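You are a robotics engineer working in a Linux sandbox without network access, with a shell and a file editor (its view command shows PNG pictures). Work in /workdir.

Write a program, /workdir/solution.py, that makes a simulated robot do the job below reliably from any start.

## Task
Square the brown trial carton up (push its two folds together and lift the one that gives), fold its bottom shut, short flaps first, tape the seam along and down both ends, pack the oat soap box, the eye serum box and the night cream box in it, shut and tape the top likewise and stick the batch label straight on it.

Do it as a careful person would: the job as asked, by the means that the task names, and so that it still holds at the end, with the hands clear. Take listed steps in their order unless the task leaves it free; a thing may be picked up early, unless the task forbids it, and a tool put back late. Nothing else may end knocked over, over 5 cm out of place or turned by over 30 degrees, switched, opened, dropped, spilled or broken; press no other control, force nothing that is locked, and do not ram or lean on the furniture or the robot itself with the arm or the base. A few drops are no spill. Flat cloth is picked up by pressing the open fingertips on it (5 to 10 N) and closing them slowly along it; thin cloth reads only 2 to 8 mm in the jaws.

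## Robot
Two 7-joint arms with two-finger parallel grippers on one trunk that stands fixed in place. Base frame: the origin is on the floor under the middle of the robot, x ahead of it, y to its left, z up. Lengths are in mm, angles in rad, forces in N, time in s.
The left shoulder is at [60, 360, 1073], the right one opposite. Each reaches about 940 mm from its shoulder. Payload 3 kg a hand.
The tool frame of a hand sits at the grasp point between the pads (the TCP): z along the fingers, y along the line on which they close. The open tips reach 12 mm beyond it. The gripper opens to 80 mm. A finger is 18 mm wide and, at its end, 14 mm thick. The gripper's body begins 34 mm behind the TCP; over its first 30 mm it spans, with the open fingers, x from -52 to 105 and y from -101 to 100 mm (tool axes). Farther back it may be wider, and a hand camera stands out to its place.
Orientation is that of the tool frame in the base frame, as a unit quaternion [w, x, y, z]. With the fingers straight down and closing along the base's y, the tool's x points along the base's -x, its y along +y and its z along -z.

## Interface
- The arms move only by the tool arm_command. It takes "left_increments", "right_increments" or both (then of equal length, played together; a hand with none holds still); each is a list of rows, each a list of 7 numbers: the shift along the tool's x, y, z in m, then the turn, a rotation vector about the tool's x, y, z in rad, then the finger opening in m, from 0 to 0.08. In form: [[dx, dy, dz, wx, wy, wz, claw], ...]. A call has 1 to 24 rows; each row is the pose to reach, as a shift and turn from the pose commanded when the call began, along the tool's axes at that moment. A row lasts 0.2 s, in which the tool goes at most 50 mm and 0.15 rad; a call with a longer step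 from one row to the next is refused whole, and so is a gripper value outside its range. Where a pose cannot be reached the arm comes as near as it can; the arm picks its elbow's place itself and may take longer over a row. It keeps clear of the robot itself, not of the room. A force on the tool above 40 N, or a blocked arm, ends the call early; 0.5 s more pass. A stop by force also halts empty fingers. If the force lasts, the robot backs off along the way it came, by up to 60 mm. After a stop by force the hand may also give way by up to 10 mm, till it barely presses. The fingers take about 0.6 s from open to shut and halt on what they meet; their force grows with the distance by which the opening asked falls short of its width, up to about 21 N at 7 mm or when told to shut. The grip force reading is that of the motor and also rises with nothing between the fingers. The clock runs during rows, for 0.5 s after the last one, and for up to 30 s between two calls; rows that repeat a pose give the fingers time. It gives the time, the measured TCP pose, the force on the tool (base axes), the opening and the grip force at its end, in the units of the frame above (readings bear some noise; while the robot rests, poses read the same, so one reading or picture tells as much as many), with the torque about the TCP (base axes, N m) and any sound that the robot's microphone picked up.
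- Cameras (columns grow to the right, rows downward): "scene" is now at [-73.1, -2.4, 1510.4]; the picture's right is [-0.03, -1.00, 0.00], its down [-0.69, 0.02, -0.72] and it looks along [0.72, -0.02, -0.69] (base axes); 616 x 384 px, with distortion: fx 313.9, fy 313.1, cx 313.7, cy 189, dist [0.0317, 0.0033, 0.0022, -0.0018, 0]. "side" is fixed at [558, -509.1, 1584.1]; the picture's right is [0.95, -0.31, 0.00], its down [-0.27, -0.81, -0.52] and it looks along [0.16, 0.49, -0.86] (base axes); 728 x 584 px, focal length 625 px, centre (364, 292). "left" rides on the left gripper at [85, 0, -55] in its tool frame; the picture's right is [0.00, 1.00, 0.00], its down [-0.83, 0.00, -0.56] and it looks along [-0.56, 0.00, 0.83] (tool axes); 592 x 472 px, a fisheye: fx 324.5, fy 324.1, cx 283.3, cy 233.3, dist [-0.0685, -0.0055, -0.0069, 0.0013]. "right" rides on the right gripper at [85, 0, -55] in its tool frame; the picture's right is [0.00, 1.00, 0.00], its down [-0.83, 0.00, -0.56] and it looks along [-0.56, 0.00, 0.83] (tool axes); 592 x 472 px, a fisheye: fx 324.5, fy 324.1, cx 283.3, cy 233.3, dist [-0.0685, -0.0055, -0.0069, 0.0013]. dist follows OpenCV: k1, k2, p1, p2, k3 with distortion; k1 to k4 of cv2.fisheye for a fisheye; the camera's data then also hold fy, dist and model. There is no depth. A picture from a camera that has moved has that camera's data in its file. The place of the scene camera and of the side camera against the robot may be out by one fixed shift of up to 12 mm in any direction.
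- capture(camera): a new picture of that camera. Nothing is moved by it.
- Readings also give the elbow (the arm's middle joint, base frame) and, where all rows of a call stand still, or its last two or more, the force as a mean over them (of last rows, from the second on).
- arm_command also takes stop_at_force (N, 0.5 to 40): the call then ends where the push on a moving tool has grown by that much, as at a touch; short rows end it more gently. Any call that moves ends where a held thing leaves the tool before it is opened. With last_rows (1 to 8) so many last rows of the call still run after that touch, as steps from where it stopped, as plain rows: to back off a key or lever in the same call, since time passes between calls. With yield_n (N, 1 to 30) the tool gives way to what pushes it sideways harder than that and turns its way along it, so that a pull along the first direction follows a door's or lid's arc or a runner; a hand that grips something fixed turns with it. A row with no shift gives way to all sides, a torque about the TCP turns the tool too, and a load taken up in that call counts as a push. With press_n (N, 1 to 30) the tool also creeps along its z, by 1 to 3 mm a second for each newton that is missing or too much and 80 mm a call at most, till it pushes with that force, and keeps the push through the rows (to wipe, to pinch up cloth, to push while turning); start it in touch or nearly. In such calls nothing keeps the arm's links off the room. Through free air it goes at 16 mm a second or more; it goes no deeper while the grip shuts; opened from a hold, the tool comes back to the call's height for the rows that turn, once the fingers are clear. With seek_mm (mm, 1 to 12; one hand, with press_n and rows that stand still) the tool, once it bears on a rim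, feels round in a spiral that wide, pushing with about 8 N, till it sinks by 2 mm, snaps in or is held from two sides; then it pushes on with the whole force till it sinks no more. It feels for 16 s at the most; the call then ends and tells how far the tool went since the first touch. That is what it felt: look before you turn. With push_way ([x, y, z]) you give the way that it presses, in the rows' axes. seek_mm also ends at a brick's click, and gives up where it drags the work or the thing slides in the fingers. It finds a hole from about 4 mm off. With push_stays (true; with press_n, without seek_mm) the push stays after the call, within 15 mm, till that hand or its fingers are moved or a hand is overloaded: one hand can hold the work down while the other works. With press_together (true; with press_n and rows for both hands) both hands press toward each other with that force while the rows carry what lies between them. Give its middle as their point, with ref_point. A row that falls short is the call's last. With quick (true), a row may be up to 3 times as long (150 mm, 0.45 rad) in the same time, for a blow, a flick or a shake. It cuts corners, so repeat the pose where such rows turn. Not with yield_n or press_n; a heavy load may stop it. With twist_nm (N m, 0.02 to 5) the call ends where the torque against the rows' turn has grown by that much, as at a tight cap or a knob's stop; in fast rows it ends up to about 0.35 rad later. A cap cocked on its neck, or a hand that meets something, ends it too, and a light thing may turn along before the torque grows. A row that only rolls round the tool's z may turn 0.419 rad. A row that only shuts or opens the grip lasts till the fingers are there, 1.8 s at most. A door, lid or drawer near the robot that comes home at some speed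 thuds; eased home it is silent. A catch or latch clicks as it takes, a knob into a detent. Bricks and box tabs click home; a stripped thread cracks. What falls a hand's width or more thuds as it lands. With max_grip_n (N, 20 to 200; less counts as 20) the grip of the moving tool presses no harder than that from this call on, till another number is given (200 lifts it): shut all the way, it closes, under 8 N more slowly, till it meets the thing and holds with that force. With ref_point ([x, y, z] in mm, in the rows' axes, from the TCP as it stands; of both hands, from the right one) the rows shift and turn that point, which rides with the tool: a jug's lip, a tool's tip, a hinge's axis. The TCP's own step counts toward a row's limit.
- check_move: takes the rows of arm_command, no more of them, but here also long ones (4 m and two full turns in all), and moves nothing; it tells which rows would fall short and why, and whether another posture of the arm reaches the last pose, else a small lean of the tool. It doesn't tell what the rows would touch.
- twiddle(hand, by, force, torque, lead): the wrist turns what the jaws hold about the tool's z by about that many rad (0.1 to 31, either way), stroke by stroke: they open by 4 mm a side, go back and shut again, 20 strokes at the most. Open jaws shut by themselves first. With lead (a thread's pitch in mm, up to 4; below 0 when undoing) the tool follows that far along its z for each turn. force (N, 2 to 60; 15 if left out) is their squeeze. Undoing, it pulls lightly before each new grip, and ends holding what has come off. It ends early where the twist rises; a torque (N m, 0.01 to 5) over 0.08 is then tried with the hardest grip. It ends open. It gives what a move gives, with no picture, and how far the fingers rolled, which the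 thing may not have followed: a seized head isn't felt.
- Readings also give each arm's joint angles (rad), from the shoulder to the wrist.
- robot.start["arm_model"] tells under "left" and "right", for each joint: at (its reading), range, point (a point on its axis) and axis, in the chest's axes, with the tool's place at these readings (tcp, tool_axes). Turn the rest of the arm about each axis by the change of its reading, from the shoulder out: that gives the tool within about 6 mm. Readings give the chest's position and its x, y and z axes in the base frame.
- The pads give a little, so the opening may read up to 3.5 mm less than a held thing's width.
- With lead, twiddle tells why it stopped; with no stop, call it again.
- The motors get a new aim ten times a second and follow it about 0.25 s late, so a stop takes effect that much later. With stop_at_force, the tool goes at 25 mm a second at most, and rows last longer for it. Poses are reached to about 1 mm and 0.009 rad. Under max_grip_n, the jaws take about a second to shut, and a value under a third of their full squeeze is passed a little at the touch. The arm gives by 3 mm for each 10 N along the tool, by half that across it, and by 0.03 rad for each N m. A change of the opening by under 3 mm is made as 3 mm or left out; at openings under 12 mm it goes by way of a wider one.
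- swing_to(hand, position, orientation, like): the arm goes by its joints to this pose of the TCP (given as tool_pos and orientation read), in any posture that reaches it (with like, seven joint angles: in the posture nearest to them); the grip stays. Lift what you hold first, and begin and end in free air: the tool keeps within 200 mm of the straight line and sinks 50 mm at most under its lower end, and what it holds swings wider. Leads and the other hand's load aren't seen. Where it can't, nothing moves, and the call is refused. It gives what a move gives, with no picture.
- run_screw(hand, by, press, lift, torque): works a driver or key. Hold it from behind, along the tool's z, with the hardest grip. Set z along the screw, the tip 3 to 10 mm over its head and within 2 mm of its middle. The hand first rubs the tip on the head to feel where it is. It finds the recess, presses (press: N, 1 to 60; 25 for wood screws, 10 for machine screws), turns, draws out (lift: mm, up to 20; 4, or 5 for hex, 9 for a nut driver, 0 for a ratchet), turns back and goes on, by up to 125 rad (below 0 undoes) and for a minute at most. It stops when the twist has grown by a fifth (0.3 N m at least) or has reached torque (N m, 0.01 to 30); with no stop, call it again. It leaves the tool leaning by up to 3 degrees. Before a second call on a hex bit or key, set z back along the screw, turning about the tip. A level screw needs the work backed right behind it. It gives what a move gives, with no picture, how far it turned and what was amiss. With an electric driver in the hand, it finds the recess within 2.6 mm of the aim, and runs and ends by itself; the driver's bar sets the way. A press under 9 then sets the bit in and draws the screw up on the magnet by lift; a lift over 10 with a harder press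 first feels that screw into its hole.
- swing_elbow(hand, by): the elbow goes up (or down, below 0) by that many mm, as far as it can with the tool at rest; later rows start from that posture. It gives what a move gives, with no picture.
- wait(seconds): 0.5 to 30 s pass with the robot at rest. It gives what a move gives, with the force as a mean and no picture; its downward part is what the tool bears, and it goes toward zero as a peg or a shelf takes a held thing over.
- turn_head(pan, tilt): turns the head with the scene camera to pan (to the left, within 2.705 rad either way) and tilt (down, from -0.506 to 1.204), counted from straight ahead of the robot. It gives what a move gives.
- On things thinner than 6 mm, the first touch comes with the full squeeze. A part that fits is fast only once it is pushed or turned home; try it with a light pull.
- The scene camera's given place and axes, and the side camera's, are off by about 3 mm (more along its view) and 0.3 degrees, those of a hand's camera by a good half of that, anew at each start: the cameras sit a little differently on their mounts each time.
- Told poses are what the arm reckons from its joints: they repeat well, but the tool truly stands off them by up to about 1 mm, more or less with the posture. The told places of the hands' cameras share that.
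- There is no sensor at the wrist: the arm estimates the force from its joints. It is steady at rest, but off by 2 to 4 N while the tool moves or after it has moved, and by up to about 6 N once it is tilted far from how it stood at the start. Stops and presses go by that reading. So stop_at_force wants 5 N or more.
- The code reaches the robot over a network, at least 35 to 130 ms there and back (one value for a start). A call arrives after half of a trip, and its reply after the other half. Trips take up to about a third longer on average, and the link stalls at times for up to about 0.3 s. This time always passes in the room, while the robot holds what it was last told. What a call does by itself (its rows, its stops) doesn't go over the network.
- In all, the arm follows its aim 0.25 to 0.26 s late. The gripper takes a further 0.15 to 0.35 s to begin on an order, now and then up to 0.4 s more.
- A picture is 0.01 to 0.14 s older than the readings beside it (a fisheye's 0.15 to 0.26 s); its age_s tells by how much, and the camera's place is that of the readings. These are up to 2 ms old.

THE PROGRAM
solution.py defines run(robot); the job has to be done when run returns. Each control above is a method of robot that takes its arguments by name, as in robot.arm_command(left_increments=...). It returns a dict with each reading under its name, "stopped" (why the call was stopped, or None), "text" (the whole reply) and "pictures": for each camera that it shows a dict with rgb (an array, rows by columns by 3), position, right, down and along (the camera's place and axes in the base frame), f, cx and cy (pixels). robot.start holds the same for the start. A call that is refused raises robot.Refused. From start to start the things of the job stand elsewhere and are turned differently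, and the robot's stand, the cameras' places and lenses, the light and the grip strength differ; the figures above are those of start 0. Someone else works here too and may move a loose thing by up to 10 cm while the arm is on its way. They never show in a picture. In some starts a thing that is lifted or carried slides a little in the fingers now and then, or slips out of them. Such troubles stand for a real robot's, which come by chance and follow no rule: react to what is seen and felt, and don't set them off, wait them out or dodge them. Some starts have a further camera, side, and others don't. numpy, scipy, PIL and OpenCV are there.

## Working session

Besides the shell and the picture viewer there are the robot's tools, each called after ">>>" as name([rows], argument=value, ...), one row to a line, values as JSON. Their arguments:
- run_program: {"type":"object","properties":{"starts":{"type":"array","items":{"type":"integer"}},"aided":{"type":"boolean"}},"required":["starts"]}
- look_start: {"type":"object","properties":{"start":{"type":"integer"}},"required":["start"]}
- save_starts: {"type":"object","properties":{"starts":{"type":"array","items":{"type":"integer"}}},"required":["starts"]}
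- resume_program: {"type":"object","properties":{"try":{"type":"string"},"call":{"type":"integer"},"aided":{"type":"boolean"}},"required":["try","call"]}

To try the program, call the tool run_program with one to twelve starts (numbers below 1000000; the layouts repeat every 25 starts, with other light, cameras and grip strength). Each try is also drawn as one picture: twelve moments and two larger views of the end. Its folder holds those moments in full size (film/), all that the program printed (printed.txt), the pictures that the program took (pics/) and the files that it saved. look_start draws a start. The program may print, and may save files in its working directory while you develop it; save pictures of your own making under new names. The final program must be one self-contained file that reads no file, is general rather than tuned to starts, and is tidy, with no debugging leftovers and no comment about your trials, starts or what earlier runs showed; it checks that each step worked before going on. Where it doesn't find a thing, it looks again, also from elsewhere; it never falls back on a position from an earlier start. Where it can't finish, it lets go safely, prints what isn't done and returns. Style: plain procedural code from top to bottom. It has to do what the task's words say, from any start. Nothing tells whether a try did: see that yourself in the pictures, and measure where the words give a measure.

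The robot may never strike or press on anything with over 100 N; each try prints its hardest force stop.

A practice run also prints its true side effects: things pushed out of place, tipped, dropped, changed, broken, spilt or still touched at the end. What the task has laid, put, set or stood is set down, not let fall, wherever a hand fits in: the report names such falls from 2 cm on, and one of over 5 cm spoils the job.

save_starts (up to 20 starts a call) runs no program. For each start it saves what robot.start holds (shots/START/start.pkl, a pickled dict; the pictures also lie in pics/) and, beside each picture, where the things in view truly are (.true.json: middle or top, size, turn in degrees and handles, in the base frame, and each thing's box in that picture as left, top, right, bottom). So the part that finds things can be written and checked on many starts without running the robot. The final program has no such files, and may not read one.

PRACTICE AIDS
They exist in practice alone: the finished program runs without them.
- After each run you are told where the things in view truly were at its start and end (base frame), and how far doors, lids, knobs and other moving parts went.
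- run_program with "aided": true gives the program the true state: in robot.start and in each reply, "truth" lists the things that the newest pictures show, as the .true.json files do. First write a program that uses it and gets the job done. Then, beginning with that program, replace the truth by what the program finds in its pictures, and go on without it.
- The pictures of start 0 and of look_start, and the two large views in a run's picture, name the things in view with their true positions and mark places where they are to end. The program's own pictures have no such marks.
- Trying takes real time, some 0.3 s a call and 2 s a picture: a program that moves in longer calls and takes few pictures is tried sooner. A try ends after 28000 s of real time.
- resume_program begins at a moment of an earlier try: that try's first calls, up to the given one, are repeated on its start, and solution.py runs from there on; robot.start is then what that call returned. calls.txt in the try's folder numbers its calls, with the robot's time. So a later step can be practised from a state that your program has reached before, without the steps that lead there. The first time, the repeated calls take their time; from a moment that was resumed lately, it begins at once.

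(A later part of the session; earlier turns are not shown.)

View /tmp/a.png

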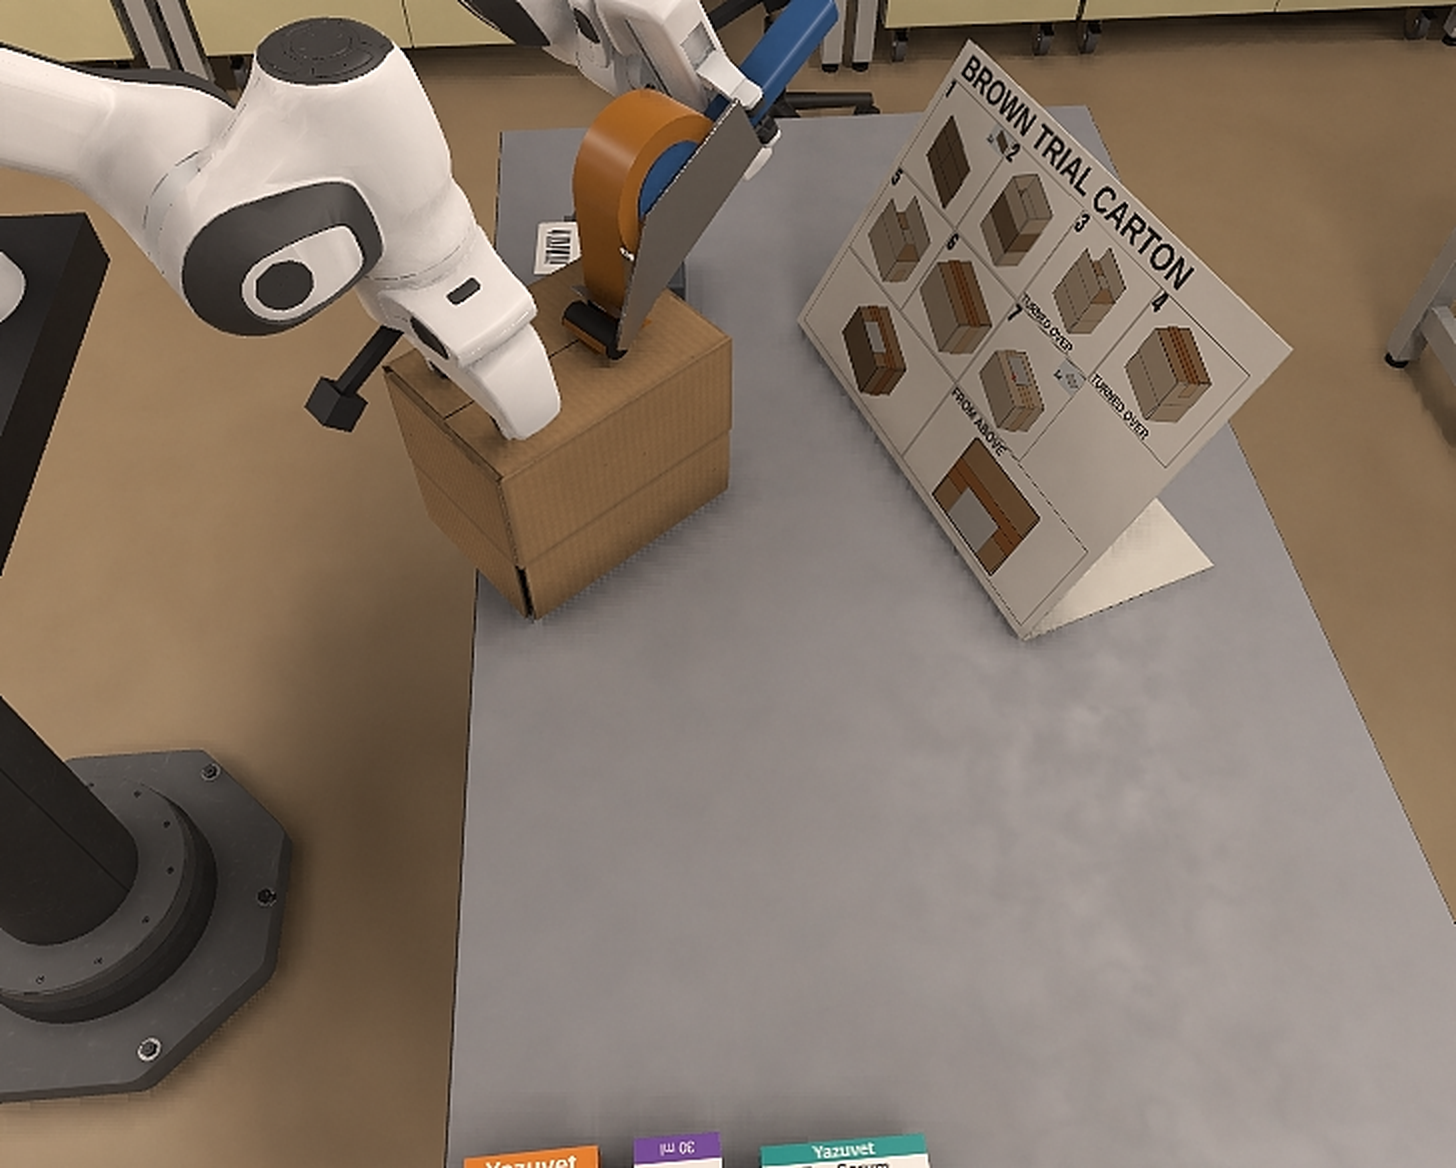

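```bash
cd /workdir; python3 -c "
from PIL import Image
a=Image.open('runs/078_start14/pics/330_side.png').crop((250,100,380,220))
a=a.resize((a.width*6,a.height*6),Image.BICUBIC)
b=Image.open('runs/078_start14/pics/329_scene.png'); print(b.size)
b=b.crop((230,70,360,190)).resize((780,720),Image.BICUBIC)
im=Image.new('RGB',(1560,720)); im.paste(a,(0,0)); im.paste(b,(780,0)); im.save('/tmp/a.png')
"; for s in 14 12 21 3 17 24 0 9; do echo == $s; grep -n -A22 "> tack_flaps" runs/077_start$s/log.txt | head -24 | grep -E "roller|gun in hand|droop" | cut -c1-170; grep -E "droop|gun in hand" runs/077_start$s/log.txt | head -2 | cut -c1-200; done
```

```text
(616, 384)
== 14
130-    roller @242 [ 21.2   0.2 929.2] e [-0.9  0.2  0.1] F [ 1.3 -4.7] M 0.12 T -0.04 g22.0 R [-4.  19.5] 
131-    roller @243 [ 20.6  -0.3 925.7] e [-1.5 -0.3  2.6] F [ 0.9 -2.1] M -0.23 T -0.28 g22.0 R [-4.4 19.9] 
132-    roller @244 [ 19.8  -0.  925. ] e [-4.3 -0.   5.4] F [0.6 2.3] M -0.72 T -0.78 g22.0 R [-3.8 19.4] 
133-    roller @245 [ 98.1   1.2 923.2] e [-6.1  1.2  6.8] F [-1.  2.] M -0.93 T -1.11 g22.0 R [-3.6 19.5] 
134-    roller @246 [129.7   0.6 893.8] e [-0.4  0.6 -0.1] F [ 0.5 -6.5] M 0.13 T 0.01 g22.0 R [-4.9 20.4] 
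135-    roller @247 [123.5   0.2 897. ] e [ 5.1  0.2 -1.9] F [ 4.6 -4.8] M 0.81 T 0.79 g22.6 R [-4.8 18.6] 
136-    roller @248 [119.3   0.9 901.4] e [ 5.3  0.9 -2.5] F [ 5.5 -7.5] M 0.89 T 0.82 g23.2 R [-5.8 19.6] 
137-    roller @249 [115.3   0.3 906.3] e [ 5.7  0.3 -2.8] F [ 5.6 -7. ] M 0.92 T 0.90 g23.9 R [-5.7 19.6] 
138-    roller @250 [111.   -0.3 911.1] e [ 5.5 -0.3 -3.4] F [ 5.7 -5.3] M 0.98 T 0.94 g24.2 R [-6.  19.5] 
139-    roller @251 [111.4   0.3 884.1] e [ 5.9  0.3 -2.5] F [ 4.8 -5.5] M 1.00 T 0.95 g24.5 R [-5.5 20. ] 
141-    roller @253 [106.3  -0.3 879.7] e [ 4.7 -0.3 -1.6] F [ 5.2 -5.8] M 0.72 T 0.64 g24.5 R [-5.2 18.7] 
142-    roller @254 [106.9   0.2 878.4] e [ 6.3  0.2 -1. ] F [ 6.2 -5.2] M 0.87 T 0.81 g24.5 R [-4.6 19. ] 
143-    roller @255 [105.8   0.9 876.6] e [ 6.   0.9 -0.8] F [ 6.8 -7.8] M 0.94 T 0.75 g24.5 R [-5.7 19.3] 
144-    roller @256 [106.2   0.3 877. ] e [7.1 0.3 1.6] F [ 7.9 -3.6] M 0.83 T 0.77 g24.5 R [-4.1 18.9] 
145-    roller @257 [106.1   1.9 875.7] e [7.6 1.9 2.3] F [ 9.5 -1.2] M 1.04 T 0.76 g24.8 R [-4.4 19.5] 
146-    roller @258 [107.    1.3 875.4] e [8.8 1.3 4.1] F [9.  0.7] M 0.82 T 0.87 g25.1 R [-3.8 18.7] 
147-    roller @259 [140.2  -0.1 970.3] e [-0.1 -0.1  0.1] F [ 1.3 -7.1] M 0.09 T -0.02 g22.3 R [-4.3 19.4] 
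148-        gun in hand [-56.2  13.7 -16. ] [array([ 37.9,  -0.4, -18.7])]
    [gun up, droop 0.0 24.9] @230 l [761.9 493.9 769.9] e[-0.6 -0.5 -0.1] F[-1.5  1.8 -4.4] g22.0
        gun in hand [-54.7  18.9 -16.2] [array([ 39.5,   0.8, -16. ])]
== 12
130-    roller @243 [ 22.5   1.4 929.1] e [ 0.4  1.4 -0. ] F [-0.4 -2.5] M 0.17 T 0.04 g21.8 R [-1. 18.] 
131-    roller @244 [ 22.1  -0.  923.7] e [-0.  -0.   0.6] F [-0.2 -1.9] M 0.05 T -0.03 g21.8 R [-1.2 17.9] 
132-    roller @245 [ 18.8   0.  923.8] e [-3.3  0.   4.7] F [0.5 3.5] M -0.28 T -0.63 g21.8 R [-0.9 17.8] 
133-    roller @246 [ 19.4   0.1 922.8] e [-4.7  0.1  5. ] F [-0.4  4.5] M -0.73 T -0.91 g21.8 R [-1.2 18.5] 
134-    roller @247 [ 98.8   0.3 920.7] e [-5.4  0.3  6.3] F [-2.7  5.9] M -0.77 T -1.09 g22.2 R [-0.7 17.8] 
135-    roller @248 [130.3   0.4 893.8] e [ 0.2  0.4 -0.2] F [ 0.3 -1.1] M 0.31 T 0.10 g21.8 R [-1.3 18.3] 
136-    roller @249 [123.2   0.2 896. ] e [ 4.8  0.2 -2.9] F [ 5.1 -3.6] M 0.96 T 0.77 g22.6 R [-1.5 17.8] 
137-    roller @250 [119.1  -0.1 900.5] e [ 5.1 -0.1 -3.5] F [ 5.7 -3.2] M 1.11 T 0.83 g22.9 R [-1.4 18.2] 
138-    roller @251 [115.2   0.6 905.4] e [ 5.6  0.6 -3.8] F [ 5.2 -4. ] M 1.03 T 0.84 g23.7 R [-2.  17.9] 
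139-    roller @252 [110.    0.5 911.6] e [ 4.5  0.5 -2.9] F [ 6.  -2.3] M 0.89 T 0.68 g24.4 R [-2.3 18.3] 
140-    roller @253 [107.4   0.6 915.4] e [ 5.8  0.6 -4.7] F [ 6.7 -3.1] M 1.10 T 0.95 g25.2 R [-2.5 19.2] 
141-    roller @254 [104.1   0.9 921.3] e [ 6.3  0.9 -4.4] F [ 6.9 -2.9] M 1.06 T 0.93 g25.9 R [-2.7 18.7] 
142-    roller @255 [103.9   0.4 895.5] e [ 6.   0.4 -2.3] F [ 6.  -1.3] M 1.09 T 0.82 g25.9 R [-2.8 19.4] 
144-    roller @257 [ 97.2  -0.5 888.2] e [ 5.5 -0.5 -2.4] F [ 6.  -5.1] M 1.15 T 0.72 g25.9 R [-2.2 19. ] 
145-    roller @258 [ 97.2   0.5 886.5] e [ 7.1  0.5 -1.5] F [ 7.7 -1.8] M 0.96 T 0.78 g25.9 R [-0.9 17.8] 
146-    roller @259 [ 97.    0.3 883.2] e [ 8.3  0.3 -2. ] F [ 8.4 -2.6] M 1.24 T 0.94 g26.3 R [-1.9 17.5] 
147-    roller @260 [ 95.5  -0.1 881.1] e [ 8.1 -0.1 -1.3] F [ 7.5 -2. ] M 1.07 T 0.85 g26.3 R [-1.8 17.4] 
148-    roller @261 [ 95.3   0.7 880.7] e [8.8 0.7 1.1] F [9.7 2.1] M 0.88 T 0.88 g26.3 R [-2.  17.7] 
149-    roller @262 [ 95.6  -0.1 879.7] e [ 9.8 -0.1  3.1] F [9.8 4.4] M 1.06 T 1.01 g26.6 R [-1.  17.2] 
    [gun up, droop 0.2 24.6] @231 l [714.6 641.2 770.3] e[-0.7 -0.4  0.3] F[ 1.5  0.7 -5.1] g21.8
        gun in hand [-52.4  17.4 -15. ] [array([ 41.3,   0.4, -15.5])]
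== 21
130-    roller @242 [ 22.    0.7 929.3] e [-0.1  0.7  0.2] F [ 0.3 -4.6] M 0.16 T -0.03 g22.0 R [-0.5 19.7] 
131-    roller @243 [ 22.3   0.5 923.2] e [0.2 0.5 0.1] F [-0.6 -3.5] M 0.22 T -0.03 g22.0 R [-1.5 20.4] 
132-    roller @244 [ 20.2   0.5 922.1] e [-1.9  0.5  3. ] F [0.  0.1] M -0.22 T -0.39 g22.0 R [-0.7 19.8] 
133-    roller @245 [ 20.2   0.6 921.5] e [-3.9  0.6  5.4] F [-0.4  3.2] M -0.56 T -0.84 g22.0 R [-0.4 19.7] 
134-    roller @246 [ 97.6  -0.5 919.4] e [-6.6 -0.5  6.6] F [-2.3  2.9] M -0.94 T -1.19 g22.3 R [-1.  19.9] 
135-    roller @247 [129.9   0.6 894.2] e [-0.2  0.6  0.3] F [-0.6 -3.1] M 0.08 T 0.06 g22.0 R [-1.3 20.5] 
136-    roller @248 [123.1   0.9 896.9] e [ 4.7  0.9 -2. ] F [ 5.3 -5.1] M 0.74 T 0.51 g22.6 R [-1.5 21. ] 
137-    roller @249 [119.5   0.9 900.4] e [ 5.6  0.9 -3.5] F [ 5.2 -6. ] M 0.86 T 0.72 g23.2 R [-2.2 21. ] 
138-    roller @250 [115.7   1.6 904.9] e [ 6.1  1.6 -4.2] F [ 4.8 -6.7] M 0.86 T 0.84 g23.9 R [-1.9 20.9] 
139-    roller @251 [111.    0.2 911.2] e [ 5.5  0.2 -3.3] F [ 5.6 -6. ] M 0.91 T 0.82 g24.5 R [-2.3 20.4] 
140-    roller @252 [110.9   0.2 883.2] e [ 5.4  0.2 -3.3] F [ 5.  -4.3] M 0.91 T 0.87 g24.5 R [-1.7 20.6] 
142-    roller @254 [106.1   0.3 878.9] e [ 4.5  0.3 -2.4] F [ 6.6 -6.9] M 0.93 T 0.55 g24.8 R [-2.3 20.6] 
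143-    roller @255 [106.7   0.6 877.7] e [ 6.1  0.6 -1.7] F [ 6.  -5.4] M 1.10 T 0.69 g24.8 R [-1.9 19.7] 
144-    roller @256 [106.3   1.1 876.3] e [ 6.6  1.1 -1.1] F [ 6.6 -3.9] M 0.94 T 0.78 g24.8 R [-1.7 20.1] 
145-    roller @257 [105.3   0.6 875. ] e [ 6.2  0.6 -0.4] F [ 6.9 -4.9] M 1.08 T 0.71 g25.1 R [-1.6 20.1] 
146-    roller @258 [106.    1.5 875. ] e [7.5 1.5 1.6] F [ 8.7 -1.9] M 0.90 T 0.80 g25.1 R [-1.1 19.9] 
147-    roller @259 [107.1   1.  874.5] e [8.9 1.  3.2] F [11.1  2.9] M 1.01 T 0.83 g25.1 R [-1.3 19.9] 
148-    roller @260 [140.4   0.5 970.1] e [ 0.1  0.5 -0.2] F [ 0.5 -7.5] M 0.29 T 0.02 g22.3 R [-1.2 19.9] 
149-        gun in hand [-54.2  15.6  -8.9] [array([ 39.7,   1.1, -19.8])]
    [gun up, droop 3.0 26.8] @230 l [715.5 495.3 769.7] e[-0.7 -0.2 -0.3] F[ 1.3 -0.3 -7.1] g22.0
        gun in hand [-50.7  17.6 -13.3] [array([ 42.3,  -0.4, -17.3])]
== 3
130-    roller @242 [ 22.    0.3 929.3] e [-0.1  0.3  0.2] F [ 0.1 -1.5] M 0.11 T 0.04 g22.0 R [ 1.8 15.8] 
131-    roller @243 [ 21.8   0.4 923.2] e [-0.3  0.4  0.1] F [ 0.3 -2.2] M 0.13 T 0.06 g22.0 R [ 1.8 15.8] 
132-    roller @244 [ 20.9   0.1 920.6] e [-1.2  0.1  1.4] F [-0.3  1.2] M -0.12 T -0.15 g21.9 R [ 1.5 16. ] r
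133-    roller @245 [ 18.2   0.4 920.5] e [-3.9  0.4  5.4] F [1.5 4.6] M -0.58 T -0.69 g21.9 R [ 2.1 15.5] r
134-    roller @246 [ 19.6   0.4 920.1] e [-4.5  0.4  5.5] F [-0.1  5.6] M -0.86 T -0.88 g21.9 R [ 2.4 15.3] r
135-    roller @247 [ 98.1   0.8 918.2] e [-6.   0.8  7. ] F [-1.9  7.2] M -0.98 T -1.13 g22.1 R [ 2.4 15.5] rrr
136-    roller @248 [130.1  -0.1 894.5] e [ 0.  -0.1  0.6] F [-0.2 -2.6] M 0.32 T 0.01 g22.0 R [ 0.3 16.8] rrr
137-    roller @249 [123.6   0.9 896.8] e [ 5.1  0.9 -2.1] F [ 5.3 -1.9] M 0.72 T 0.69 g22.2 R [-3.5 16.3] rrrr
138-    roller @250 [119.5   1.3 901.4] e [ 5.6  1.3 -2.5] F [ 5.2 -2.4] M 0.84 T 0.78 g22.6 R [-4.2 17. ] rrrr
139-    roller @251 [116.    1.1 905.9] e [ 6.4  1.1 -3.3] F [ 5.4 -1.6] M 0.98 T 0.90 g23.1 R [-4.8 17.2] rrrr
140-    roller @252 [111.4   0.9 911.2] e [ 5.9  0.9 -3.4] F [ 6.5 -2. ] M 0.99 T 0.86 g23.8 R [-5.  17.1] rrrr
141-    roller @253 [108.1   1.5 916.4] e [ 6.5  1.5 -3.7] F [ 6.9 -0.8] M 1.02 T 0.98 g24.4 R [-5.3 16.5] rrrr
142-    roller @254 [104.7   1.7 921.3] e [ 6.9  1.7 -4.4] F [ 6.9 -2.3] M 1.11 T 1.02 g25.1 R [-5.5 16.8] rrrr
143-    roller @255 [102.1   2.4 925.8] e [ 7.8  2.4 -5.7] F [ 8.3 -2. ] M 1.17 T 1.21 g25.6 R [-6. 18.] rrrr
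144-    roller @256 [102.4   2.5 898.6] e [ 8.1  2.5 -4.9] F [ 8.7 -0.8] M 1.23 T 1.28 g25.7 R [-5.1 17. ] rrrrr
146-    roller @258 [ 94.3   1.1 891.5] e [ 7.2  1.1 -4. ] F [ 6.6 -2.8] M 1.13 T 1.08 g26.0 R [-4.3 16.8] rrrrr
148-    roller @259 [ 93.3   0.9 890.2] e [ 8.2  0.9 -2.3] F [ 7.5 -2.4] M 1.22 T 0.90 g26.0 R [-5.5 16.8] rrrrrs
149-    roller @260 [139.4   0.7 970.4] e [-1.   0.7  0.1] F [ 0.7 -2.8] M 0.08 T -0.06 g22.4 R [-0.4 16.7] rrrrrs
    [gun up, droop 0.0 27.2] @230 l [769.1 532.5 769.6] e[ 0.2 -0.  -0.4] F[-0.7  0.  -4.3] g22.0
        gun in hand [-49.   17.5 -16.6] [array([ 45. ,  -0. , -15.2])]
== 17
130-    roller @243 [ 22.6  -0.2 929.2] e [ 0.5 -0.2  0. ] F [-0.8 -4. ] M 0.02 T 0.09 g22.1 R [-2.2 19.8] 
131-    roller @244 [ 21.8   0.2 923.2] e [-0.3  0.2  0. ] F [-0.6 -3.9] M -0.02 T 0.09 g22.1 R [-2.3 20. ] 
132-    roller @245 [ 20.8   0.2 920.8] e [-1.3  0.2  1.7] F [-0.6 -0.8] M -0.37 T -0.22 g21.8 R [-1.9 19.6] 
133-    roller @246 [ 18.5   0.3 920.8] e [-3.5  0.3  5.7] F [-0.1  3.7] M -0.79 T -0.69 g21.8 R [-1.9 19.7] r
134-    roller @247 [ 18.5   0.3 920.9] e [-5.6  0.3  6. ] F [-2.   2.8] M -1.05 T -1.00 g21.8 R [-2.2 19.9] r
135-    roller @248 [ 96.3   0.6 919.7] e [-7.9  0.6  8.2] F [-2.3  5.4] M -1.35 T -1.41 g21.8 R [-1.3 19.3] rrr
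136-    roller @249 [130.4   0.9 893.1] e [ 0.4  0.9 -0.8] F [-1.  -4.1] M 0.01 T 0.12 g22.1 R [-2.6 20.1] rrrr
137-    roller @250 [125.6   1.5 895.5] e [ 7.2  1.5 -3.3] F [ 6.3 -3.6] M 0.92 T 1.07 g22.1 R [-4.  20.8] rrrrr
138-    roller @251 [124.6   1.6 868. ] e [ 6.2  1.6 -2.9] F [ 5.3 -4.1] M 0.80 T 0.98 g22.1 R [-2.8 20. ] rrrrrr
140-    roller @253 [123.5   1.5 866.5] e [ 5.9  1.5 -2.2] F [ 4.  -4.5] M 0.81 T 0.83 g22.4 R [-3.1 19.2] rrrrrr
142-    roller @254 [124.2   1.4 867. ] e [ 6.8  1.4 -0.9] F [ 6.  -2.1] M 0.73 T 0.76 g22.4 R [-3.5 19.3] rrrrrrs
143-    roller @255 [139.6  -0.3 970.5] e [-0.8 -0.3  0.2] F [-1.7 -4. ] M -0.18 T 0.05 g22.4 R [-3.1 19.5] rrrrrrs
144-        gun in hand [-50.9  16.  -16. ] [array([ 43.6,   1.3, -15.2])]
149-    roller @262 [-144.3   -0.5  958.9] e [-2.4 -0.5 -0.2] F [-1.7 -4.2] M -0.18 T -0.26 g22.1 R [-3.6 21.8] 
    [gun up, droop 0.0 25.1] @231 l [715.  589.7 769.5] e[-0.3 -0.5 -0.5] F[ 0.3  0.  -5.7] g22.1
        gun in hand [-50.2  16.9 -15.4] [array([ 43.8,  -0.2, -15.6])]
== 24
138-    roller @265 [ 21.5   0.5 929.5] e [-0.6  0.5  0.4] F [ 1.1 -4.3] M -0.05 T -0.01 g22.1 R [-1.9 19.6] 
139-    roller @266 [ 21.9   0.4 923.5] e [-0.2  0.4  0.3] F [-0.6 -3.7] M 0.01 T 0.03 g22.1 R [-1.9 20.1] 
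140-    roller @267 [ 19.3   0.1 923.1] e [-2.8  0.1  4. ] F [-0.6  1.6] M -0.47 T -0.48 g22.1 R [-1.5 19.4] r
141-    roller @268 [ 19.1   0.2 922.8] e [-5.   0.2  5.6] F [0.1 3.9] M -0.80 T -0.88 g21.8 R [-1.7 19.8] r
142-    roller @269 [ 95.5  -0.  921.6] e [-8.7 -0.   7.8] F [-0.3  5.2] M -1.17 T -1.43 g22.1 R [-1.2 19.3] rrr
143-    roller @270 [129.7   0.4 894. ] e [-0.4  0.4  0.1] F [-0.1 -3.8] M 0.02 T -0.11 g22.1 R [-1.4 19.1] rrrr
144-    roller @271 [124.7   0.9 896.1] e [ 6.2  0.9 -2.8] F [ 6.7 -2.3] M 0.74 T 0.87 g22.1 R [-3.8 20.2] rrrrr
145-    roller @272 [120.3   2.2 901.6] e [ 6.4  2.2 -2.3] F [ 7.6 -3.5] M 0.85 T 0.93 g22.8 R [-4.  20.4] rrrrr
146-    roller @273 [120.7   2.8 873.1] e [ 6.7  2.8 -2.8] F [ 7.3 -4.3] M 0.82 T 0.89 g22.8 R [-3.9 20.5] rrrrrr
148-    roller @275 [118.2   1.5 871.3] e [ 6.2  1.5 -1.4] F [ 4.9 -4.7] M 0.66 T 0.79 g22.8 R [-2.4 18.9] rrrrrr
150-    roller @276 [118.7   1.4 871.1] e [ 7.   1.4 -0.4] F [ 6.6 -3. ] M 0.76 T 0.75 g22.8 R [-3.8 18.7] rrrrrrs
151-    roller @277 [139.6   0.6 970.5] e [-0.7  0.6  0.3] F [ 0.2 -6. ] M -0.08 T -0.06 g22.8 R [-3.1 19.4] rrrrrrs
152-        gun in hand [-54.3  14.1 -17. ] [array([ 40.1,   1.6, -15.9])]
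157-    roller @284 [-143.4   -0.3  959.1] e [-1.5 -0.3  0. ] F [ 0.7 -4.6] M -0.14 T -0.18 g22.1 R [-2.2 18.7] 
    [gun up, droop 0.0 25.8] @253 l [713.2 577.5 770.2] e[-0.3  0.2  0.2] F[ 1.9 -1.  -5.2] g22.1
        gun in hand [-52.9  18.  -16.2] [array([ 40. ,  -0.1, -15.6])]
== 0
130-    roller @242 [ 21.9   0.5 928.9] e [-0.1  0.5 -0.2] F [ 0.7 -1.6] M 0.18 T 0.04 g22.0 R [-2.7 17.8] 
131-    roller @243 [ 22.4   0.2 923.4] e [0.3 0.2 0.3] F [ 1.2 -2.2] M 0.12 T 0.04 g22.0 R [-3.  18.2] 
132-    roller @244 [ 21.2   0.2 921.1] e [-0.9  0.2  2. ] F [ 1.6 -0.6] M -0.10 T -0.17 g21.9 R [-2.6 17.9] 
133-    roller @245 [ 18.6   0.2 920.7] e [-3.5  0.2  5.5] F [2.6 4.3] M -0.58 T -0.66 g21.9 R [-2.4 17.5] r
134-    roller @246 [ 19.4   0.1 919.9] e [-4.7  0.1  5.3] F [1.3 4.3] M -0.68 T -0.81 g22.0 R [-2.2 17.6] r
135-    roller @247 [ 99.2   1.7 916.2] e [-4.9  1.7  4.9] F [-0.2  4.2] M -0.80 T -0.93 g22.6 R [-1.8 17. ] rrr
136-    roller @248 [130.5  -0.3 894. ] e [ 0.5 -0.3  0.1] F [ 2.2 -2.3] M 0.23 T -0.00 g22.4 R [-2.6 17.5] rrrr
137-    roller @249 [120.9   0.5 896.9] e [ 2.5  0.5 -1.9] F [ 5.2 -3.4] M 0.48 T 0.51 g22.4 R [-2.5 17.4] rrrr
138-    roller @250 [116.5   0.6 902.3] e [ 2.6  0.6 -1.6] F [ 5.  -3.9] M 0.55 T 0.43 g23.2 R [-2.8 17.8] rrrr
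139-    roller @251 [111.3   1.  909. ] e [ 1.6  1.  -0.1] F [ 4.6 -3.8] M 0.58 T 0.19 g23.9 R [-2.5 17.9] rrrr
140-    roller @252 [107.9   1.1 913.4] e [ 2.4  1.1 -1.2] F [ 5.5 -3.1] M 0.63 T 0.37 g24.5 R [-2.9 17.7] rrrr
141-    roller @253 [104.4   0.8 918.4] e [ 2.8  0.8 -1.7] F [ 6.2 -3.8] M 0.52 T 0.49 g25.3 R [-2.6 17.6] rrrr
142-    roller @254 [100.7   1.1 923.8] e [ 2.9  1.1 -2. ] F [ 5. -4.] M 0.56 T 0.49 g26.0 R [-2.8 17.5] rrrrr
143-    roller @255 [100.1   0.9 895.5] e [ 2.2  0.9 -2.3] F [ 5.5 -1.4] M 0.71 T 0.49 g26.0 R [-3.1 18.1] rrrrrr
145-    roller @257 [ 93.1   0.2 889.7] e [ 1.3  0.2 -0.9] F [ 5.2 -4.2] M 0.37 T 0.27 g26.2 R [-2.3 17.5] rrrrrr
147-    roller @258 [ 92.5  -0.3 886.9] e [ 2.4 -0.3 -1. ] F [ 7.9 -3.7] M 0.60 T 0.37 g26.2 R [-2.5 17.1] rrrrrrs
148-    roller @259 [140.1   0.3 970.5] e [-0.3  0.3  0.2] F [ 2.1 -2.2] M 0.14 T 0.07 g25.5 R [-2.5 17.6] rrrrrrs
149-        gun in hand [-55.7   7.3 -11.4] [array([ 38.9,   7.1, -19.4])]
    [gun up, droop 5.3 23.9] @230 l [716.8 493.5 768.9] e[-0.6  0.  -1.1] F[-0.2  1.7 -2.7] g22.0
        gun in hand [-50.4  16.9  -9.7] [array([ 41.9,  -0.4, -19.7])]
== 9
136-    roller @257 [ 23.1   0.2 929.5] e [1.  0.2 0.3] F [ 2.1 -5.6] M 0.34 T 0.02 g22.0 R [-1.3 17.9] 
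137-    roller @258 [ 22.1  -0.4 923.2] e [ 0.  -0.4  0. ] F [ 2. -6.] M 0.17 T 0.02 g22.0 R [-0.6 17.5] 
138-    roller @259 [ 19.7  -0.  922.6] e [-2.4 -0.   3.5] F [ 3.1 -0.9] M -0.23 T -0.45 g22.0 R [-0.5 17.3] r
139-    roller @260 [ 20.   -0.1 921.9] e [-4.1 -0.1  5.3] F [3.3 2.2] M -0.52 T -0.81 g21.8 R [-0.3 17.2] r
140-    roller @261 [ 99.3   1.  918.5] e [-4.9  1.   5.3] F [3.8 1.1] M -0.52 T -0.94 g22.4 R [-0.3 17.2] rrr
141-    roller @262 [130.2   1.1 894. ] e [0.2 1.1 0.1] F [ 1.5 -5.8] M 0.27 T 0.02 g22.3 R [-0.4 17.2] rrrr
142-    roller @263 [121.3   0.4 897.7] e [ 2.9  0.4 -1.1] F [ 5.  -5.3] M 0.60 T 0.47 g22.7 R [-0.3 17. ] rrrr
143-    roller @264 [116.9   0.9 902.6] e [ 3.   0.9 -1.3] F [ 5.6 -5.4] M 0.74 T 0.45 g23.2 R [-1.  17.7] rrrr
144-    roller @265 [113.3   0.  905.2] e [ 3.7  0.  -4. ] F [ 3.3 -5.9] M 0.50 T 0.95 g23.8 R [-2.1 18.2] rrrr
145-    roller @266 [113.1   0.5 904.5] e [  7.6   0.5 -10.1] F [ 4.9 -7. ] M 0.86 T 2.11 g23.8 R [-0.9 17.6] rrrr
146-    roller @267 [112.4   0.3 905.6] e [ 10.8   0.3 -14.5] F [ 5.3 -6.2] M 1.01 T 3.10 g23.9 R [-1.  17.6] rrrrr
147-    roller @268 [112.4   0.2 905.6] e [ 14.5   0.2 -20.1] F [ 5.5 -6.1] M 1.01 T 4.25 g23.9 R [-1.  17.7] rrrrr
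148-    roller @269 [112.1   0.7 905.5] e [ 17.8   0.7 -26. ] F [ 6.4 -5.2] M 0.98 T 5.30 g23.9 R [-1.1 17.7] rrrrr
149-    roller @270 [111.8   0.6 905.9] e [ 20.8   0.6 -31.5] F [ 7.2 -5.4] M 1.00 T 6.36 g23.9 R [-1.  17.6] rrrrr
150-    roller @271 [110.4  -0.  906.9] e [ 22.5  -0.  -36.6] F [ 7.1 -5.4] M 0.93 T 7.31 g24.4 R [-1.1 17.9] rrrrr
151-    roller @272 [112.4  -0.5 882. ] e [ 24.5  -0.5 -33.4] F [ 1.8 -5.5] M 0.21 T 6.77 g24.2 R [-1.  17.7] rrrrr
154-    roller @274 [106.7  -0.2 869.8] e [ 28.5  -0.2 -36. ] F [ 4.6 -6.8] M 0.55 T 7.01 g24.2 R [-0.3 17.4] rrrrrs
155-    roller @275 [151.8   0.5 946.6] e [ 11.4   0.5 -23.6] F [ 3.9 -6.8] M 0.10 T 6.72 g24.2 R [-0.8 17.8] rrrrrs
    [gun up, droop 6.3 27.2] @245 l [783.6 480.1 769.8] e[-0.7 -0.4 -0.2] F[ 1.3  0.7 -4.5] g22.0
        gun in hand [-53.6  17.2 -10. ] [array([ 40.4,  -0.5, -20.3])]
```

View /tmp/a.png

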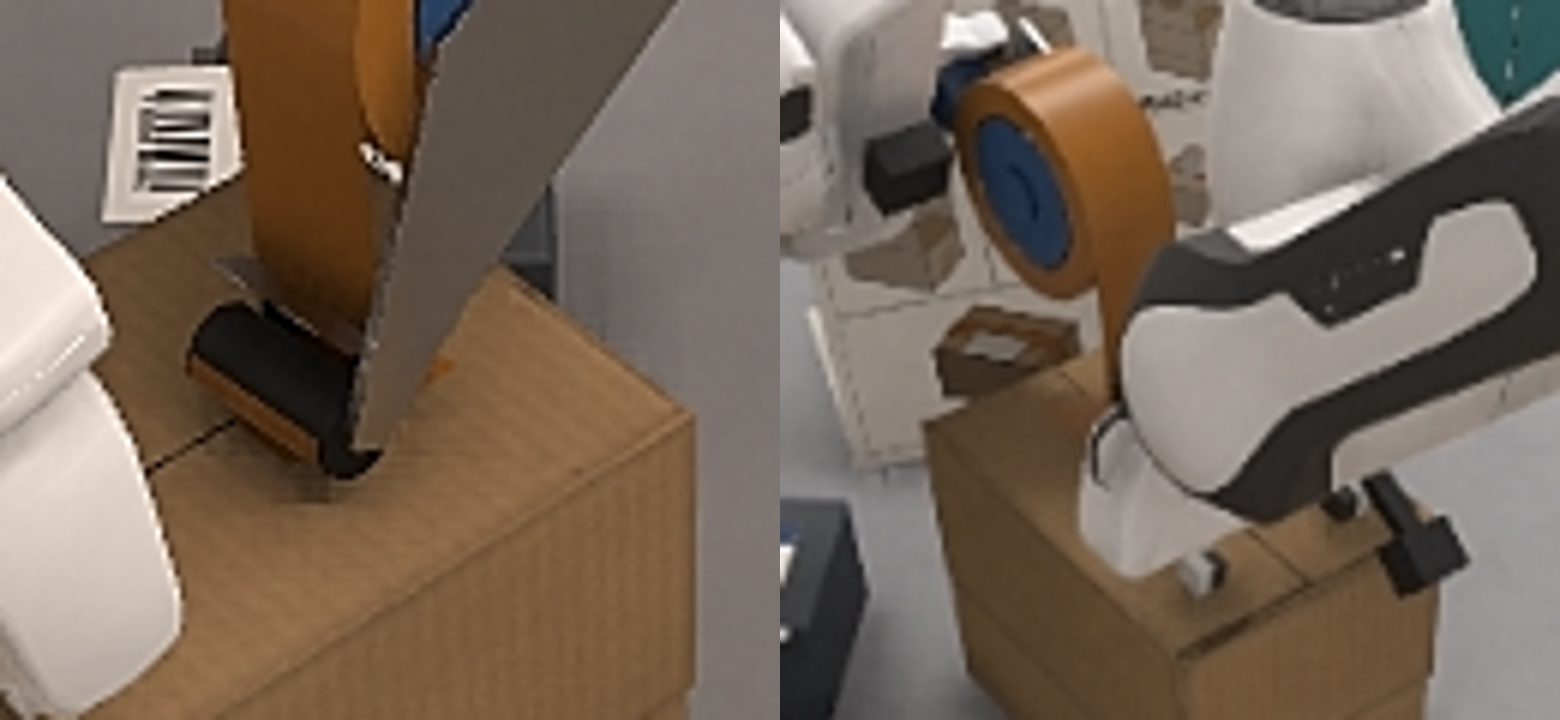

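```bash
cd /workdir/src; ./mk.py dev '
top=BOTTOM_UP+1.5
travel("right", astride(top + 90), top + 150, claw=70)
follow({"right": [astride(top + 60), astride(top - 10)]}, step=8)
follow({"left": [rolling(40, top + 110, 45, across=120), rolling(25, top + 50, 45)]}, turn=0.1)
S["sounds"] = []
for across in (0, 1.5, 3, 4.5, 6, 8, 10, 14):
    print("across", across)
    roll((25, top + 22, 45, 0, across), step=10)
    roll((25, top + 9, 45, 0, across), step=4)
    if "rip" in S["sounds"]: print(S["last"]["text"]); break
    roll((25, top + 22, 45, 0, across), step=10)
gun_in_hand(); peek()
' 077_start14 tack_flaps; cd ..; sed -n 150,200p runs/077_start9/log.txt | cut -c1-200; grep -E "^(26[0-9]|27[0-9]|28[0-4]) " runs/077_start9/joints.txt | cut -c1-110
```

```text
resume 077_start14 call 237
    roller @271 [110.4  -0.  906.9] e [ 22.5  -0.  -36.6] F [ 7.1 -5.4] M 0.93 T 7.31 g24.4 R [-1.1 17.9] rrrrr
    roller @272 [112.4  -0.5 882. ] e [ 24.5  -0.5 -33.4] F [ 1.8 -5.5] M 0.21 T 6.77 g24.2 R [-1.  17.7] rrrrr
    T  @273 bb=90 bw=92 fb=90 ft=1 lb=90 lw=88 rb=90 rt=-0 rw=88 | mid [697.  53. 856.] az 37.4 | C [652.0, 116.0, 856.0] y-143 t90 | inside [698.0, 55.0, 901.0] y-143 tNone
   ** 274 heard: snap
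    roller @274 [106.7  -0.2 869.8] e [ 28.5  -0.2 -36. ] F [ 4.6 -6.8] M 0.55 T 7.01 g24.2 R [-0.3 17.4] rrrrrs
    roller @275 [151.8   0.5 946.6] e [ 11.4   0.5 -23.6] F [ 3.9 -6.8] M 0.10 T 6.72 g24.2 R [-0.8 17.8] rrrrrs
        gun in hand [-57.3  10.4 -10.9] [array([ 38.1,   4.8, -19.4])]
    T tacked @278 bb=90 fb=90 ft=1 lb=90 lt=0 lw=88 rb=90 rt=-0 rw=88 | mid [696.5  53.  856. ] az 37.5 | C [651.0, 116.0, 856.0] y-143 t90 | inside [698.0, 55.0, 901.0] y-143 tNone
> tape_seam @278 t=550
    [side] @280 r [736.7  -0.6 923.7] e[ 0.2 -0.2 10.8] F[-3.6 -2.8 22.3] g0.0
    T  @281 bb=90 fb=90 ft=0 lb=90 lt=0 lw=88 rb=90 rt=-0 rw=88 | mid [697.  53. 856.] az 37.4 | C [652.0, 115.0, 856.0] y-142 t90 | inside [699.0, 54.0, 901.0] y-142 tNone
    roller @282 [-112.4   -3.1  886.3] e [ 29.5  -3.1 -72.7] F [4.5 7.5] M 1.53 T 8.63 g32.2 R [-3.3 21.7] rr
   !! 283 stopped in row 5 (left hand): the force on the tool passed its limit at 62 N (the readings are from after the stop); the commanded pose is now the mea
    roller @283 [-82.5  -9.7 868.2] e [0. 0. 0.] F [2.1 2.5] M 1.01 T 0.00 g35.8 R [2.2 4.3] rrr
    TROUBLE tape_shut the tape gun was stopped (stopped in row 5 (left hand): the force on the tool passed its limit at 62 N (the readings are from after the stop); the commanded pose is now the measu
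    T trouble @284 bb=91 fb=90 ft=0 lb=97 lt=0 lw=88 rb=105 rt=-0 rw=88 | mid [697.  53. 856.] az 37.4 | C [652.0, 115.0, 856.0] y-143 t90 | inside [699.0, 54.0, 901.0] y-143 tNone
> lay_gun_down @287 t=566
   !! 291 stopped in row 11 (left hand): the force on the tool passed its limit at 40 N (the readings are from after the stop); the commanded pose is now the me
    fit [701.1  53.9  37.2] 0.98
    T  @301 bb=91 bw=92 fb=90 lb=96 lw=88 rb=103 rw=88 | mid [697.  52. 856.] az 37.4 | C [652.0, 114.0, 856.0] y-143 t90 | inside [699.0, 53.0, 901.0] y-143 tNone
> take_gun @301 t=603
    white [713.  312.8 -11.4] 0.96 ([720.0, 308.0, 805.0], -101.0, 0)
    gun [790.4 474.4  11.5] 0.96 ([839.0, 497.0, 759.0], 11.0, 0)
    [deep] @310 l [790.5 473.8 743.3] e[ 0.1 -0.6  0.1] F[1.8 0.9 0. ] g40.0
    [gun up, droop 5.6 27.3] @319 l [790.2 474.3 769.7] e[-0.2 -0.1 -0.3] F[ 0.3  1.7 -4.6] g22.0
        gun in hand [-52.1  16.7 -10.4] [array([ 41.1,  -0.1, -19.2])]
    fit [700.8  53.8  37.1] 0.978
    T  @326 bb=91 bw=92 fb=90 ft=1 lb=96 lw=88 rb=103 rw=88 | mid [697.  52. 856.] az 37.4 | C [652.0, 114.0, 856.0] y-143 t90 | inside [699.0, 53.0, 901.0] y-143 tNone
> tack_flaps @326 t=641
    [hold] @328 r [637.7   6.2 921.8] e[ 0.5  0.5 10.3] F[-1.2 -2.2 16.5] g70.4
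    T  @329 bb=91 bw=92 fb=90 ft=1 lb=96 lw=88 rb=103 rt=-0 rw=88 | mid [698.  52. 856.] az 37.4 | C [653.0, 115.0, 856.0] y-143 t90 | inside [699.0, 54.0, 901.0] y-143 tNone
    roller @331 [ 21.3  -0.1 929.4] e [-0.8 -0.1  0.3] F [ 3.  -4.7] M 0.21 T -0.15 g22.0 R [-0.6 16.4] rrrsrrs
    roller @332 [ 21.2   0.  923.3] e [-0.9  0.   0.2] F [ 1.9 -6.2] M 0.20 T -0.10 g22.0 R [-0.8 16.4] 
    roller @333 [ 19.8   0.1 922. ] e [-2.3  0.1  2.8] F [ 3.1 -3.7] M 0.07 T -0.38 g21.8 R [-0.8 16.6] 
    roller @334 [ 20.2   0.3 921.6] e [-3.9  0.3  5.6] F [3.7 2. ] M -0.54 T -0.88 g21.8 R [-0.5 16.3] r
    roller @335 [ 99.4   0.2 917.1] e [-4.7  0.2  4.4] F [1.7 1.2] M -0.46 T -0.89 g22.5 R [-0.5 16.3] rrr
    roller @336 [131.1   0.5 893.2] e [ 1.1  0.5 -0.7] F [ 1.5 -6.8] M 0.33 T 0.21 g22.3 R [-0.8 16.4] rrr
    roller @337 [121.    1.  897.8] e [ 2.5  1.  -1.1] F [ 4.7 -6.4] M 0.59 T 0.38 g22.4 R [-1.1 16.5] rrr
    roller @338 [117.2   1.  901.8] e [ 3.3  1.  -2.1] F [ 5.1 -5.5] M 0.63 T 0.52 g22.7 R [-1.1 16.6] rrr
    roller @339 [114.5  -0.  903.9] e [ 4.9 -0.  -5.3] F [ 3.8 -5.7] M 0.38 T 1.27 g23.2 R [-3.5 17.2] rrr
    roller @340 [114.4   0.3 904.5] e [  8.8   0.3 -10. ] F [ 4.6 -5.3] M 0.71 T 2.30 g23.2 R [-1.1 16.6] rrr
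    roller @341 [112.6   0.2 906.7] e [ 11.1   0.2 -13.3] F [ 5.2 -5.8] M 0.60 T 3.21 g23.4 R [-0.9 16.4] rrr
    roller @342 [112.6   0.2 906.7] e [ 14.8   0.2 -19. ] F [ 5.4 -5.8] M 0.61 T 4.36 g23.4 R [-1.2 16.7] rrr
    roller @343 [112.4   0.5 907.4] e [ 18.1   0.5 -24.1] F [ 5.6 -6. ] M 0.73 T 5.38 g23.5 R [-1.2 16.7] rrr
    roller @344 [112.4   0.5 907.4] e [ 21.4   0.5 -30. ] F [ 5.7 -6. ] M 0.73 T 6.54 g23.5 R [-1.2 16.7] rrr
    roller @345 [111.5   0.3 908.5] e [ 23.6   0.3 -34.9] F [ 6.4 -5.2] M 0.78 T 7.49 g23.7 R [-1.2 16.6] rrr
    roller @346 [113.6  -0.1 883.2] e [ 25.7  -0.1 -32.2] F [ 1.8 -5.2] M 0.20 T 6.91 g23.7 R [-1.  16.6] rrr
    T  @347 bb=91 bw=92 fb=90 ft=1 lb=94 lw=88 rb=100 rt=-0 rw=88 | mid [698.   52.5 856. ] az 37.2 | C [653.0, 115.0, 856.0] y-143 t90 | inside [699.0, 54.0, 901.0] y-143 tNone
    roller @348 [107.3  -1.1 870.7] e [ 29.1  -1.1 -35.1] F [ 4.1 -6.8] M 0.55 T 7.23 g23.7 R [-1.5 17.1] rrr
   ** 349 heard: snap
    roller @349 [107.3  -1.  866.9] e [ 31.8  -1.  -35.3] F [ 8.1 -5.3] M 0.71 T 7.23 g23.8 R [-0.9 16.5] rrrs
260 arm_command [ 818.3  124.1 1075.3] [ -2  33  15  92 108  48  95] [ 300  347 1294] | [635.5   4.8 921.9] [ 
261 arm_command [ 872.4  166.5 1079.5] [ -3  41  12  78 101  50 100] [ 330  355 1257] | [635.6   4.9 921.9] [ 
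262 arm_command [ 920.8  203.7 1030. ] [ -4  56  10  61  96  54 116] [ 368  364 1182] | [635.6   4.9 921.9] [ 
263 arm_command [ 916.   200.1 1030.8] [ -4  55  11  63  97  54 116] [ 365  365 1188] | [635.5   4.8 921.9] [ 
264 arm_command [ 916.1  200.3 1030.5] [ -4  55  11  63  97  54 118] [ 366  365 1188] | [635.6   4.9 921.9] [ 
265 arm_command [ 915.6  199.2 1030.2] [ -9  56  21  63  90  50 118] [ 367  380 1184] | [635.6   4.8 921.9] [ 
266 arm_command [ 915.1  199.6 1029.5] [ -9  56  21  63  90  50 118] [ 366  381 1184] | [635.6   4.9 921.9] [ 
267 arm_command [ 914.8  199.9 1029.9] [ -9  56  21  63  90  50 118] [ 366  381 1185] | [635.5   4.9 921.9] [ 
268 arm_command [ 914.8  199.8 1029.9] [ -9  56  21  63  90  50 118] [ 366  381 1185] | [635.5   4.9 921.9] [ 
269 arm_command [ 914.6  200.4 1029.3] [-10  56  21  63  90  50 118] [ 366  381 1186] | [635.5   4.9 921.9] [ 
270 arm_command [ 914.4  200.7 1029.3] [-10  56  21  63  91  50 118] [ 366  382 1186] | [635.5   4.9 921.9] [ 
271 arm_command [ 914.1  200.1 1029.3] [-10  56  21  63  91  50 118] [ 366  381 1186] | [635.5   4.9 921.9] [ 
272 arm_command [ 917.6  202.  1002. ] [ -9  59  21  61  90  51 118] [ 372  382 1167] | [635.6   4.9 921.9] [ 
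274 arm_command [ 889.1  180.8 1020.3] [-11  51  23  73  94  47 101] [ 354  382 1212] | [635.6   4.9 921.9] [ 
275 arm_command [ 865.9  163.5 1134.7] [-10  37  25  80  94  41  84] [ 313  371 1279] | [635.6   4.9 921.9] [ 
277 arm_command [ 866.6  164.  1133.7] [-10  37  25  80  94  42  84] [ 314  371 1278] | [634.    4.5 971.1] [ 
279 arm_command [ 866.9  163.9 1133.9] [-10  37  25  80  94  42  84] [ 314  371 1278] | [736.7  -0.9 967.6] [ 
280 arm_command [ 866.1  163.7 1134.6] [-10  37  25  80  94  41  84] [ 314  371 1278] | [736.7  -0.6 923.7] [ 
282 arm_command [ 580.9  -58.4 1074.7] [  2  11  36 123 156  36   8] [ 183  308 1371] | [736.8  -0.7 923.6] [ 
283 arm_command [ 596.7  -51.7 1052.9] [  3  14  33 122 155  40   2] [ 203  308 1362] | [738.2  -0.8 923.7] [ 
```

>>> resume_program(try="077_start14", call=237, aided=true)

```text
start 14: the program ran to its end; ended at 521 s after 28 calls; force stops 0; side effects: tc carton back bottom is still touched; tc carton front bottom is still touched; tc gun is still touched; picture: runs/079_start14/film.png
truly, at the start (base frame, mm): brown trial carton middle [699.0, 92.0, 732.0], turned -84.0 degrees; oat soap box middle [766.0, -399.0, 745.0], turned -45.0 degrees; brown trial carton inside top [655.0, 87.0, 808.0], turned -84.0 degrees; eye serum box middle [888.0, -244.0, 747.0], turned 36.0 degrees; night cream box middle [671.0, -263.0, 750.0], turned -152.0 degrees; batch label middle [713.0, 311.0, 805.0], turned -93.0 degrees; label feeder middle [739.0, 310.0, 767.0], turned -93.0 degrees; brown trial carton left bottom flap middle [611.0, 118.0, 738.0], turned to 0.0 degrees (shut 90.0, open 0.0); brown trial carton right bottom flap middle [634.0, -101.0, 734.0], turned to -0.0 degrees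 (shut 90.0, open 0.0); brown trial carton left wall middle [696.0, 127.0, 738.0], turned to 2.0 degrees (shut 90.0, open 0.0); brown trial carton front bottom flap middle [611.0, 82.0, 732.0], turned to 0.0 degrees (shut 90.0, open 0.0); brown trial carton back bottom flap middle [627.0, -67.0, 741.0], turned to 0.0 degrees (shut 90.0, open 0.0); brown trial carton right wall middle [719.0, -92.0, 734.0], turned to 2.0 degrees (shut 90.0, open 0.0); brown trial carton back wall middle [715.0, -57.0, 741.0], turned to 178.0 degrees (shut 90.0, open 0.0); brown trial carton left top flap middle [780.0, 136.0, 738.0], turned to 0.0 degrees (shut 90.0, open 0.0); brown trial carton front top flap middle [788.0, 101.0, 732.0], turned to 0.0 degrees (shut 90.0, open 0.0)
truly, at the end (base frame, mm): brown trial carton middle [644.0, 116.0, 856.0], turned -142.0 degrees; oat soap box middle [659.0, -510.0, 745.0], turned 1.0 degrees; brown trial carton inside top [691.0, 55.0, 901.0], turned -142.0 degrees; eye serum box middle [846.0, -510.0, 747.0], turned 0.0 degrees; night cream box middle [747.0, -509.0, 750.0], turned 180.0 degrees; batch label middle [713.0, 311.0, 805.0], turned -93.0 degrees; brown trial carton right bottom flap middle [633.0, 9.0, 903.0], turned to 90.6 degrees (shut 90.0, open 0.0); brown trial carton right wall middle [602.0, -14.0, 856.0], turned to 89.0 degrees (shut 90.0, open 0.0); blue tape gun middle [756.0, 111.0, 1054.0], turned -132.0 degrees; brown trial carton back bottom flap middle [713.0, 23.0, 907.0], turned to 90.3 degrees (shut 90.0, open 0.0); brown trial carton front bottom flap middle [668.0, 86.0, 907.0], turned to 90.4 degrees (shut 90.0, open 0.0); brown trial carton back wall middle [737.0, -7.0, 856.0], turned to 91.0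 degrees (shut 90.0, open 0.0); brown trial carton left bottom flap middle [748.0, 100.0, 903.0], turned to 90.4 degrees (shut 90.0, open 0.0); brown trial carton right top flap middle [602.0, -14.0, 771.0], turned to -0.0 degrees (shut 90.0, open 0.0); brown trial carton back top flap middle [736.0, -6.0, 768.0], turned to 1.1 degrees (shut 90.0, open 0.0); brown trial carton front top flap middle [645.0, 116.0, 768.0], turned to 0.8 degrees (shut 90.0, open 0.0)
truly, parts that move: brown trial carton left bottom flap turns from 90 (shut) to 0 (open) degrees: 0 at the start, 0 to 90.4 on the way, 90.4 at the end; brown trial carton right bottom flap turns from 90 (shut) to 0 (open) degrees: -0 at the start, -0 to 90.6 on the way, 90.6 at the end; brown trial carton left wall turns from 90 (shut) to 0 (open) degrees: 2 at the start, 2 to 89 on the way, 89 at the end; brown trial carton front bottom flap turns from 90 (shut) to 0 (open) degrees: 0 at the start, 0 to 90.4 on the way, 90.4 at the end; brown trial carton back bottom flap turns from 90 (shut) to 0 (open) degrees: 0 at the start, 0 to 90.4 on the way, 90.3 at the end; brown trial carton right wall turns from 90 (shut) to 0 (open) degrees: 2 at the start, 2 to 89 on the way, 89 at the end; brown trial carton back wall turns from 90 (shut) to 0 (open) degrees: 178 at the start, 91 to 178 on the way, 91 at the end; brown trial carton left top flap turns from 90 (shut) to 0 (open) degrees: 0 at the start, 0 to 0 on the way, 0 at the end
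    T  @265 bb=90 bt=1 bw=91 fb=90 ft=1 lb=90 rb=91 rt=-0 rw=89 | C [644.0, 116.0, 856.0] y-142 t90 | inside [691.0, 55.0, 901.0] y-142 tNone
END @265 t=520.3 real=81
```

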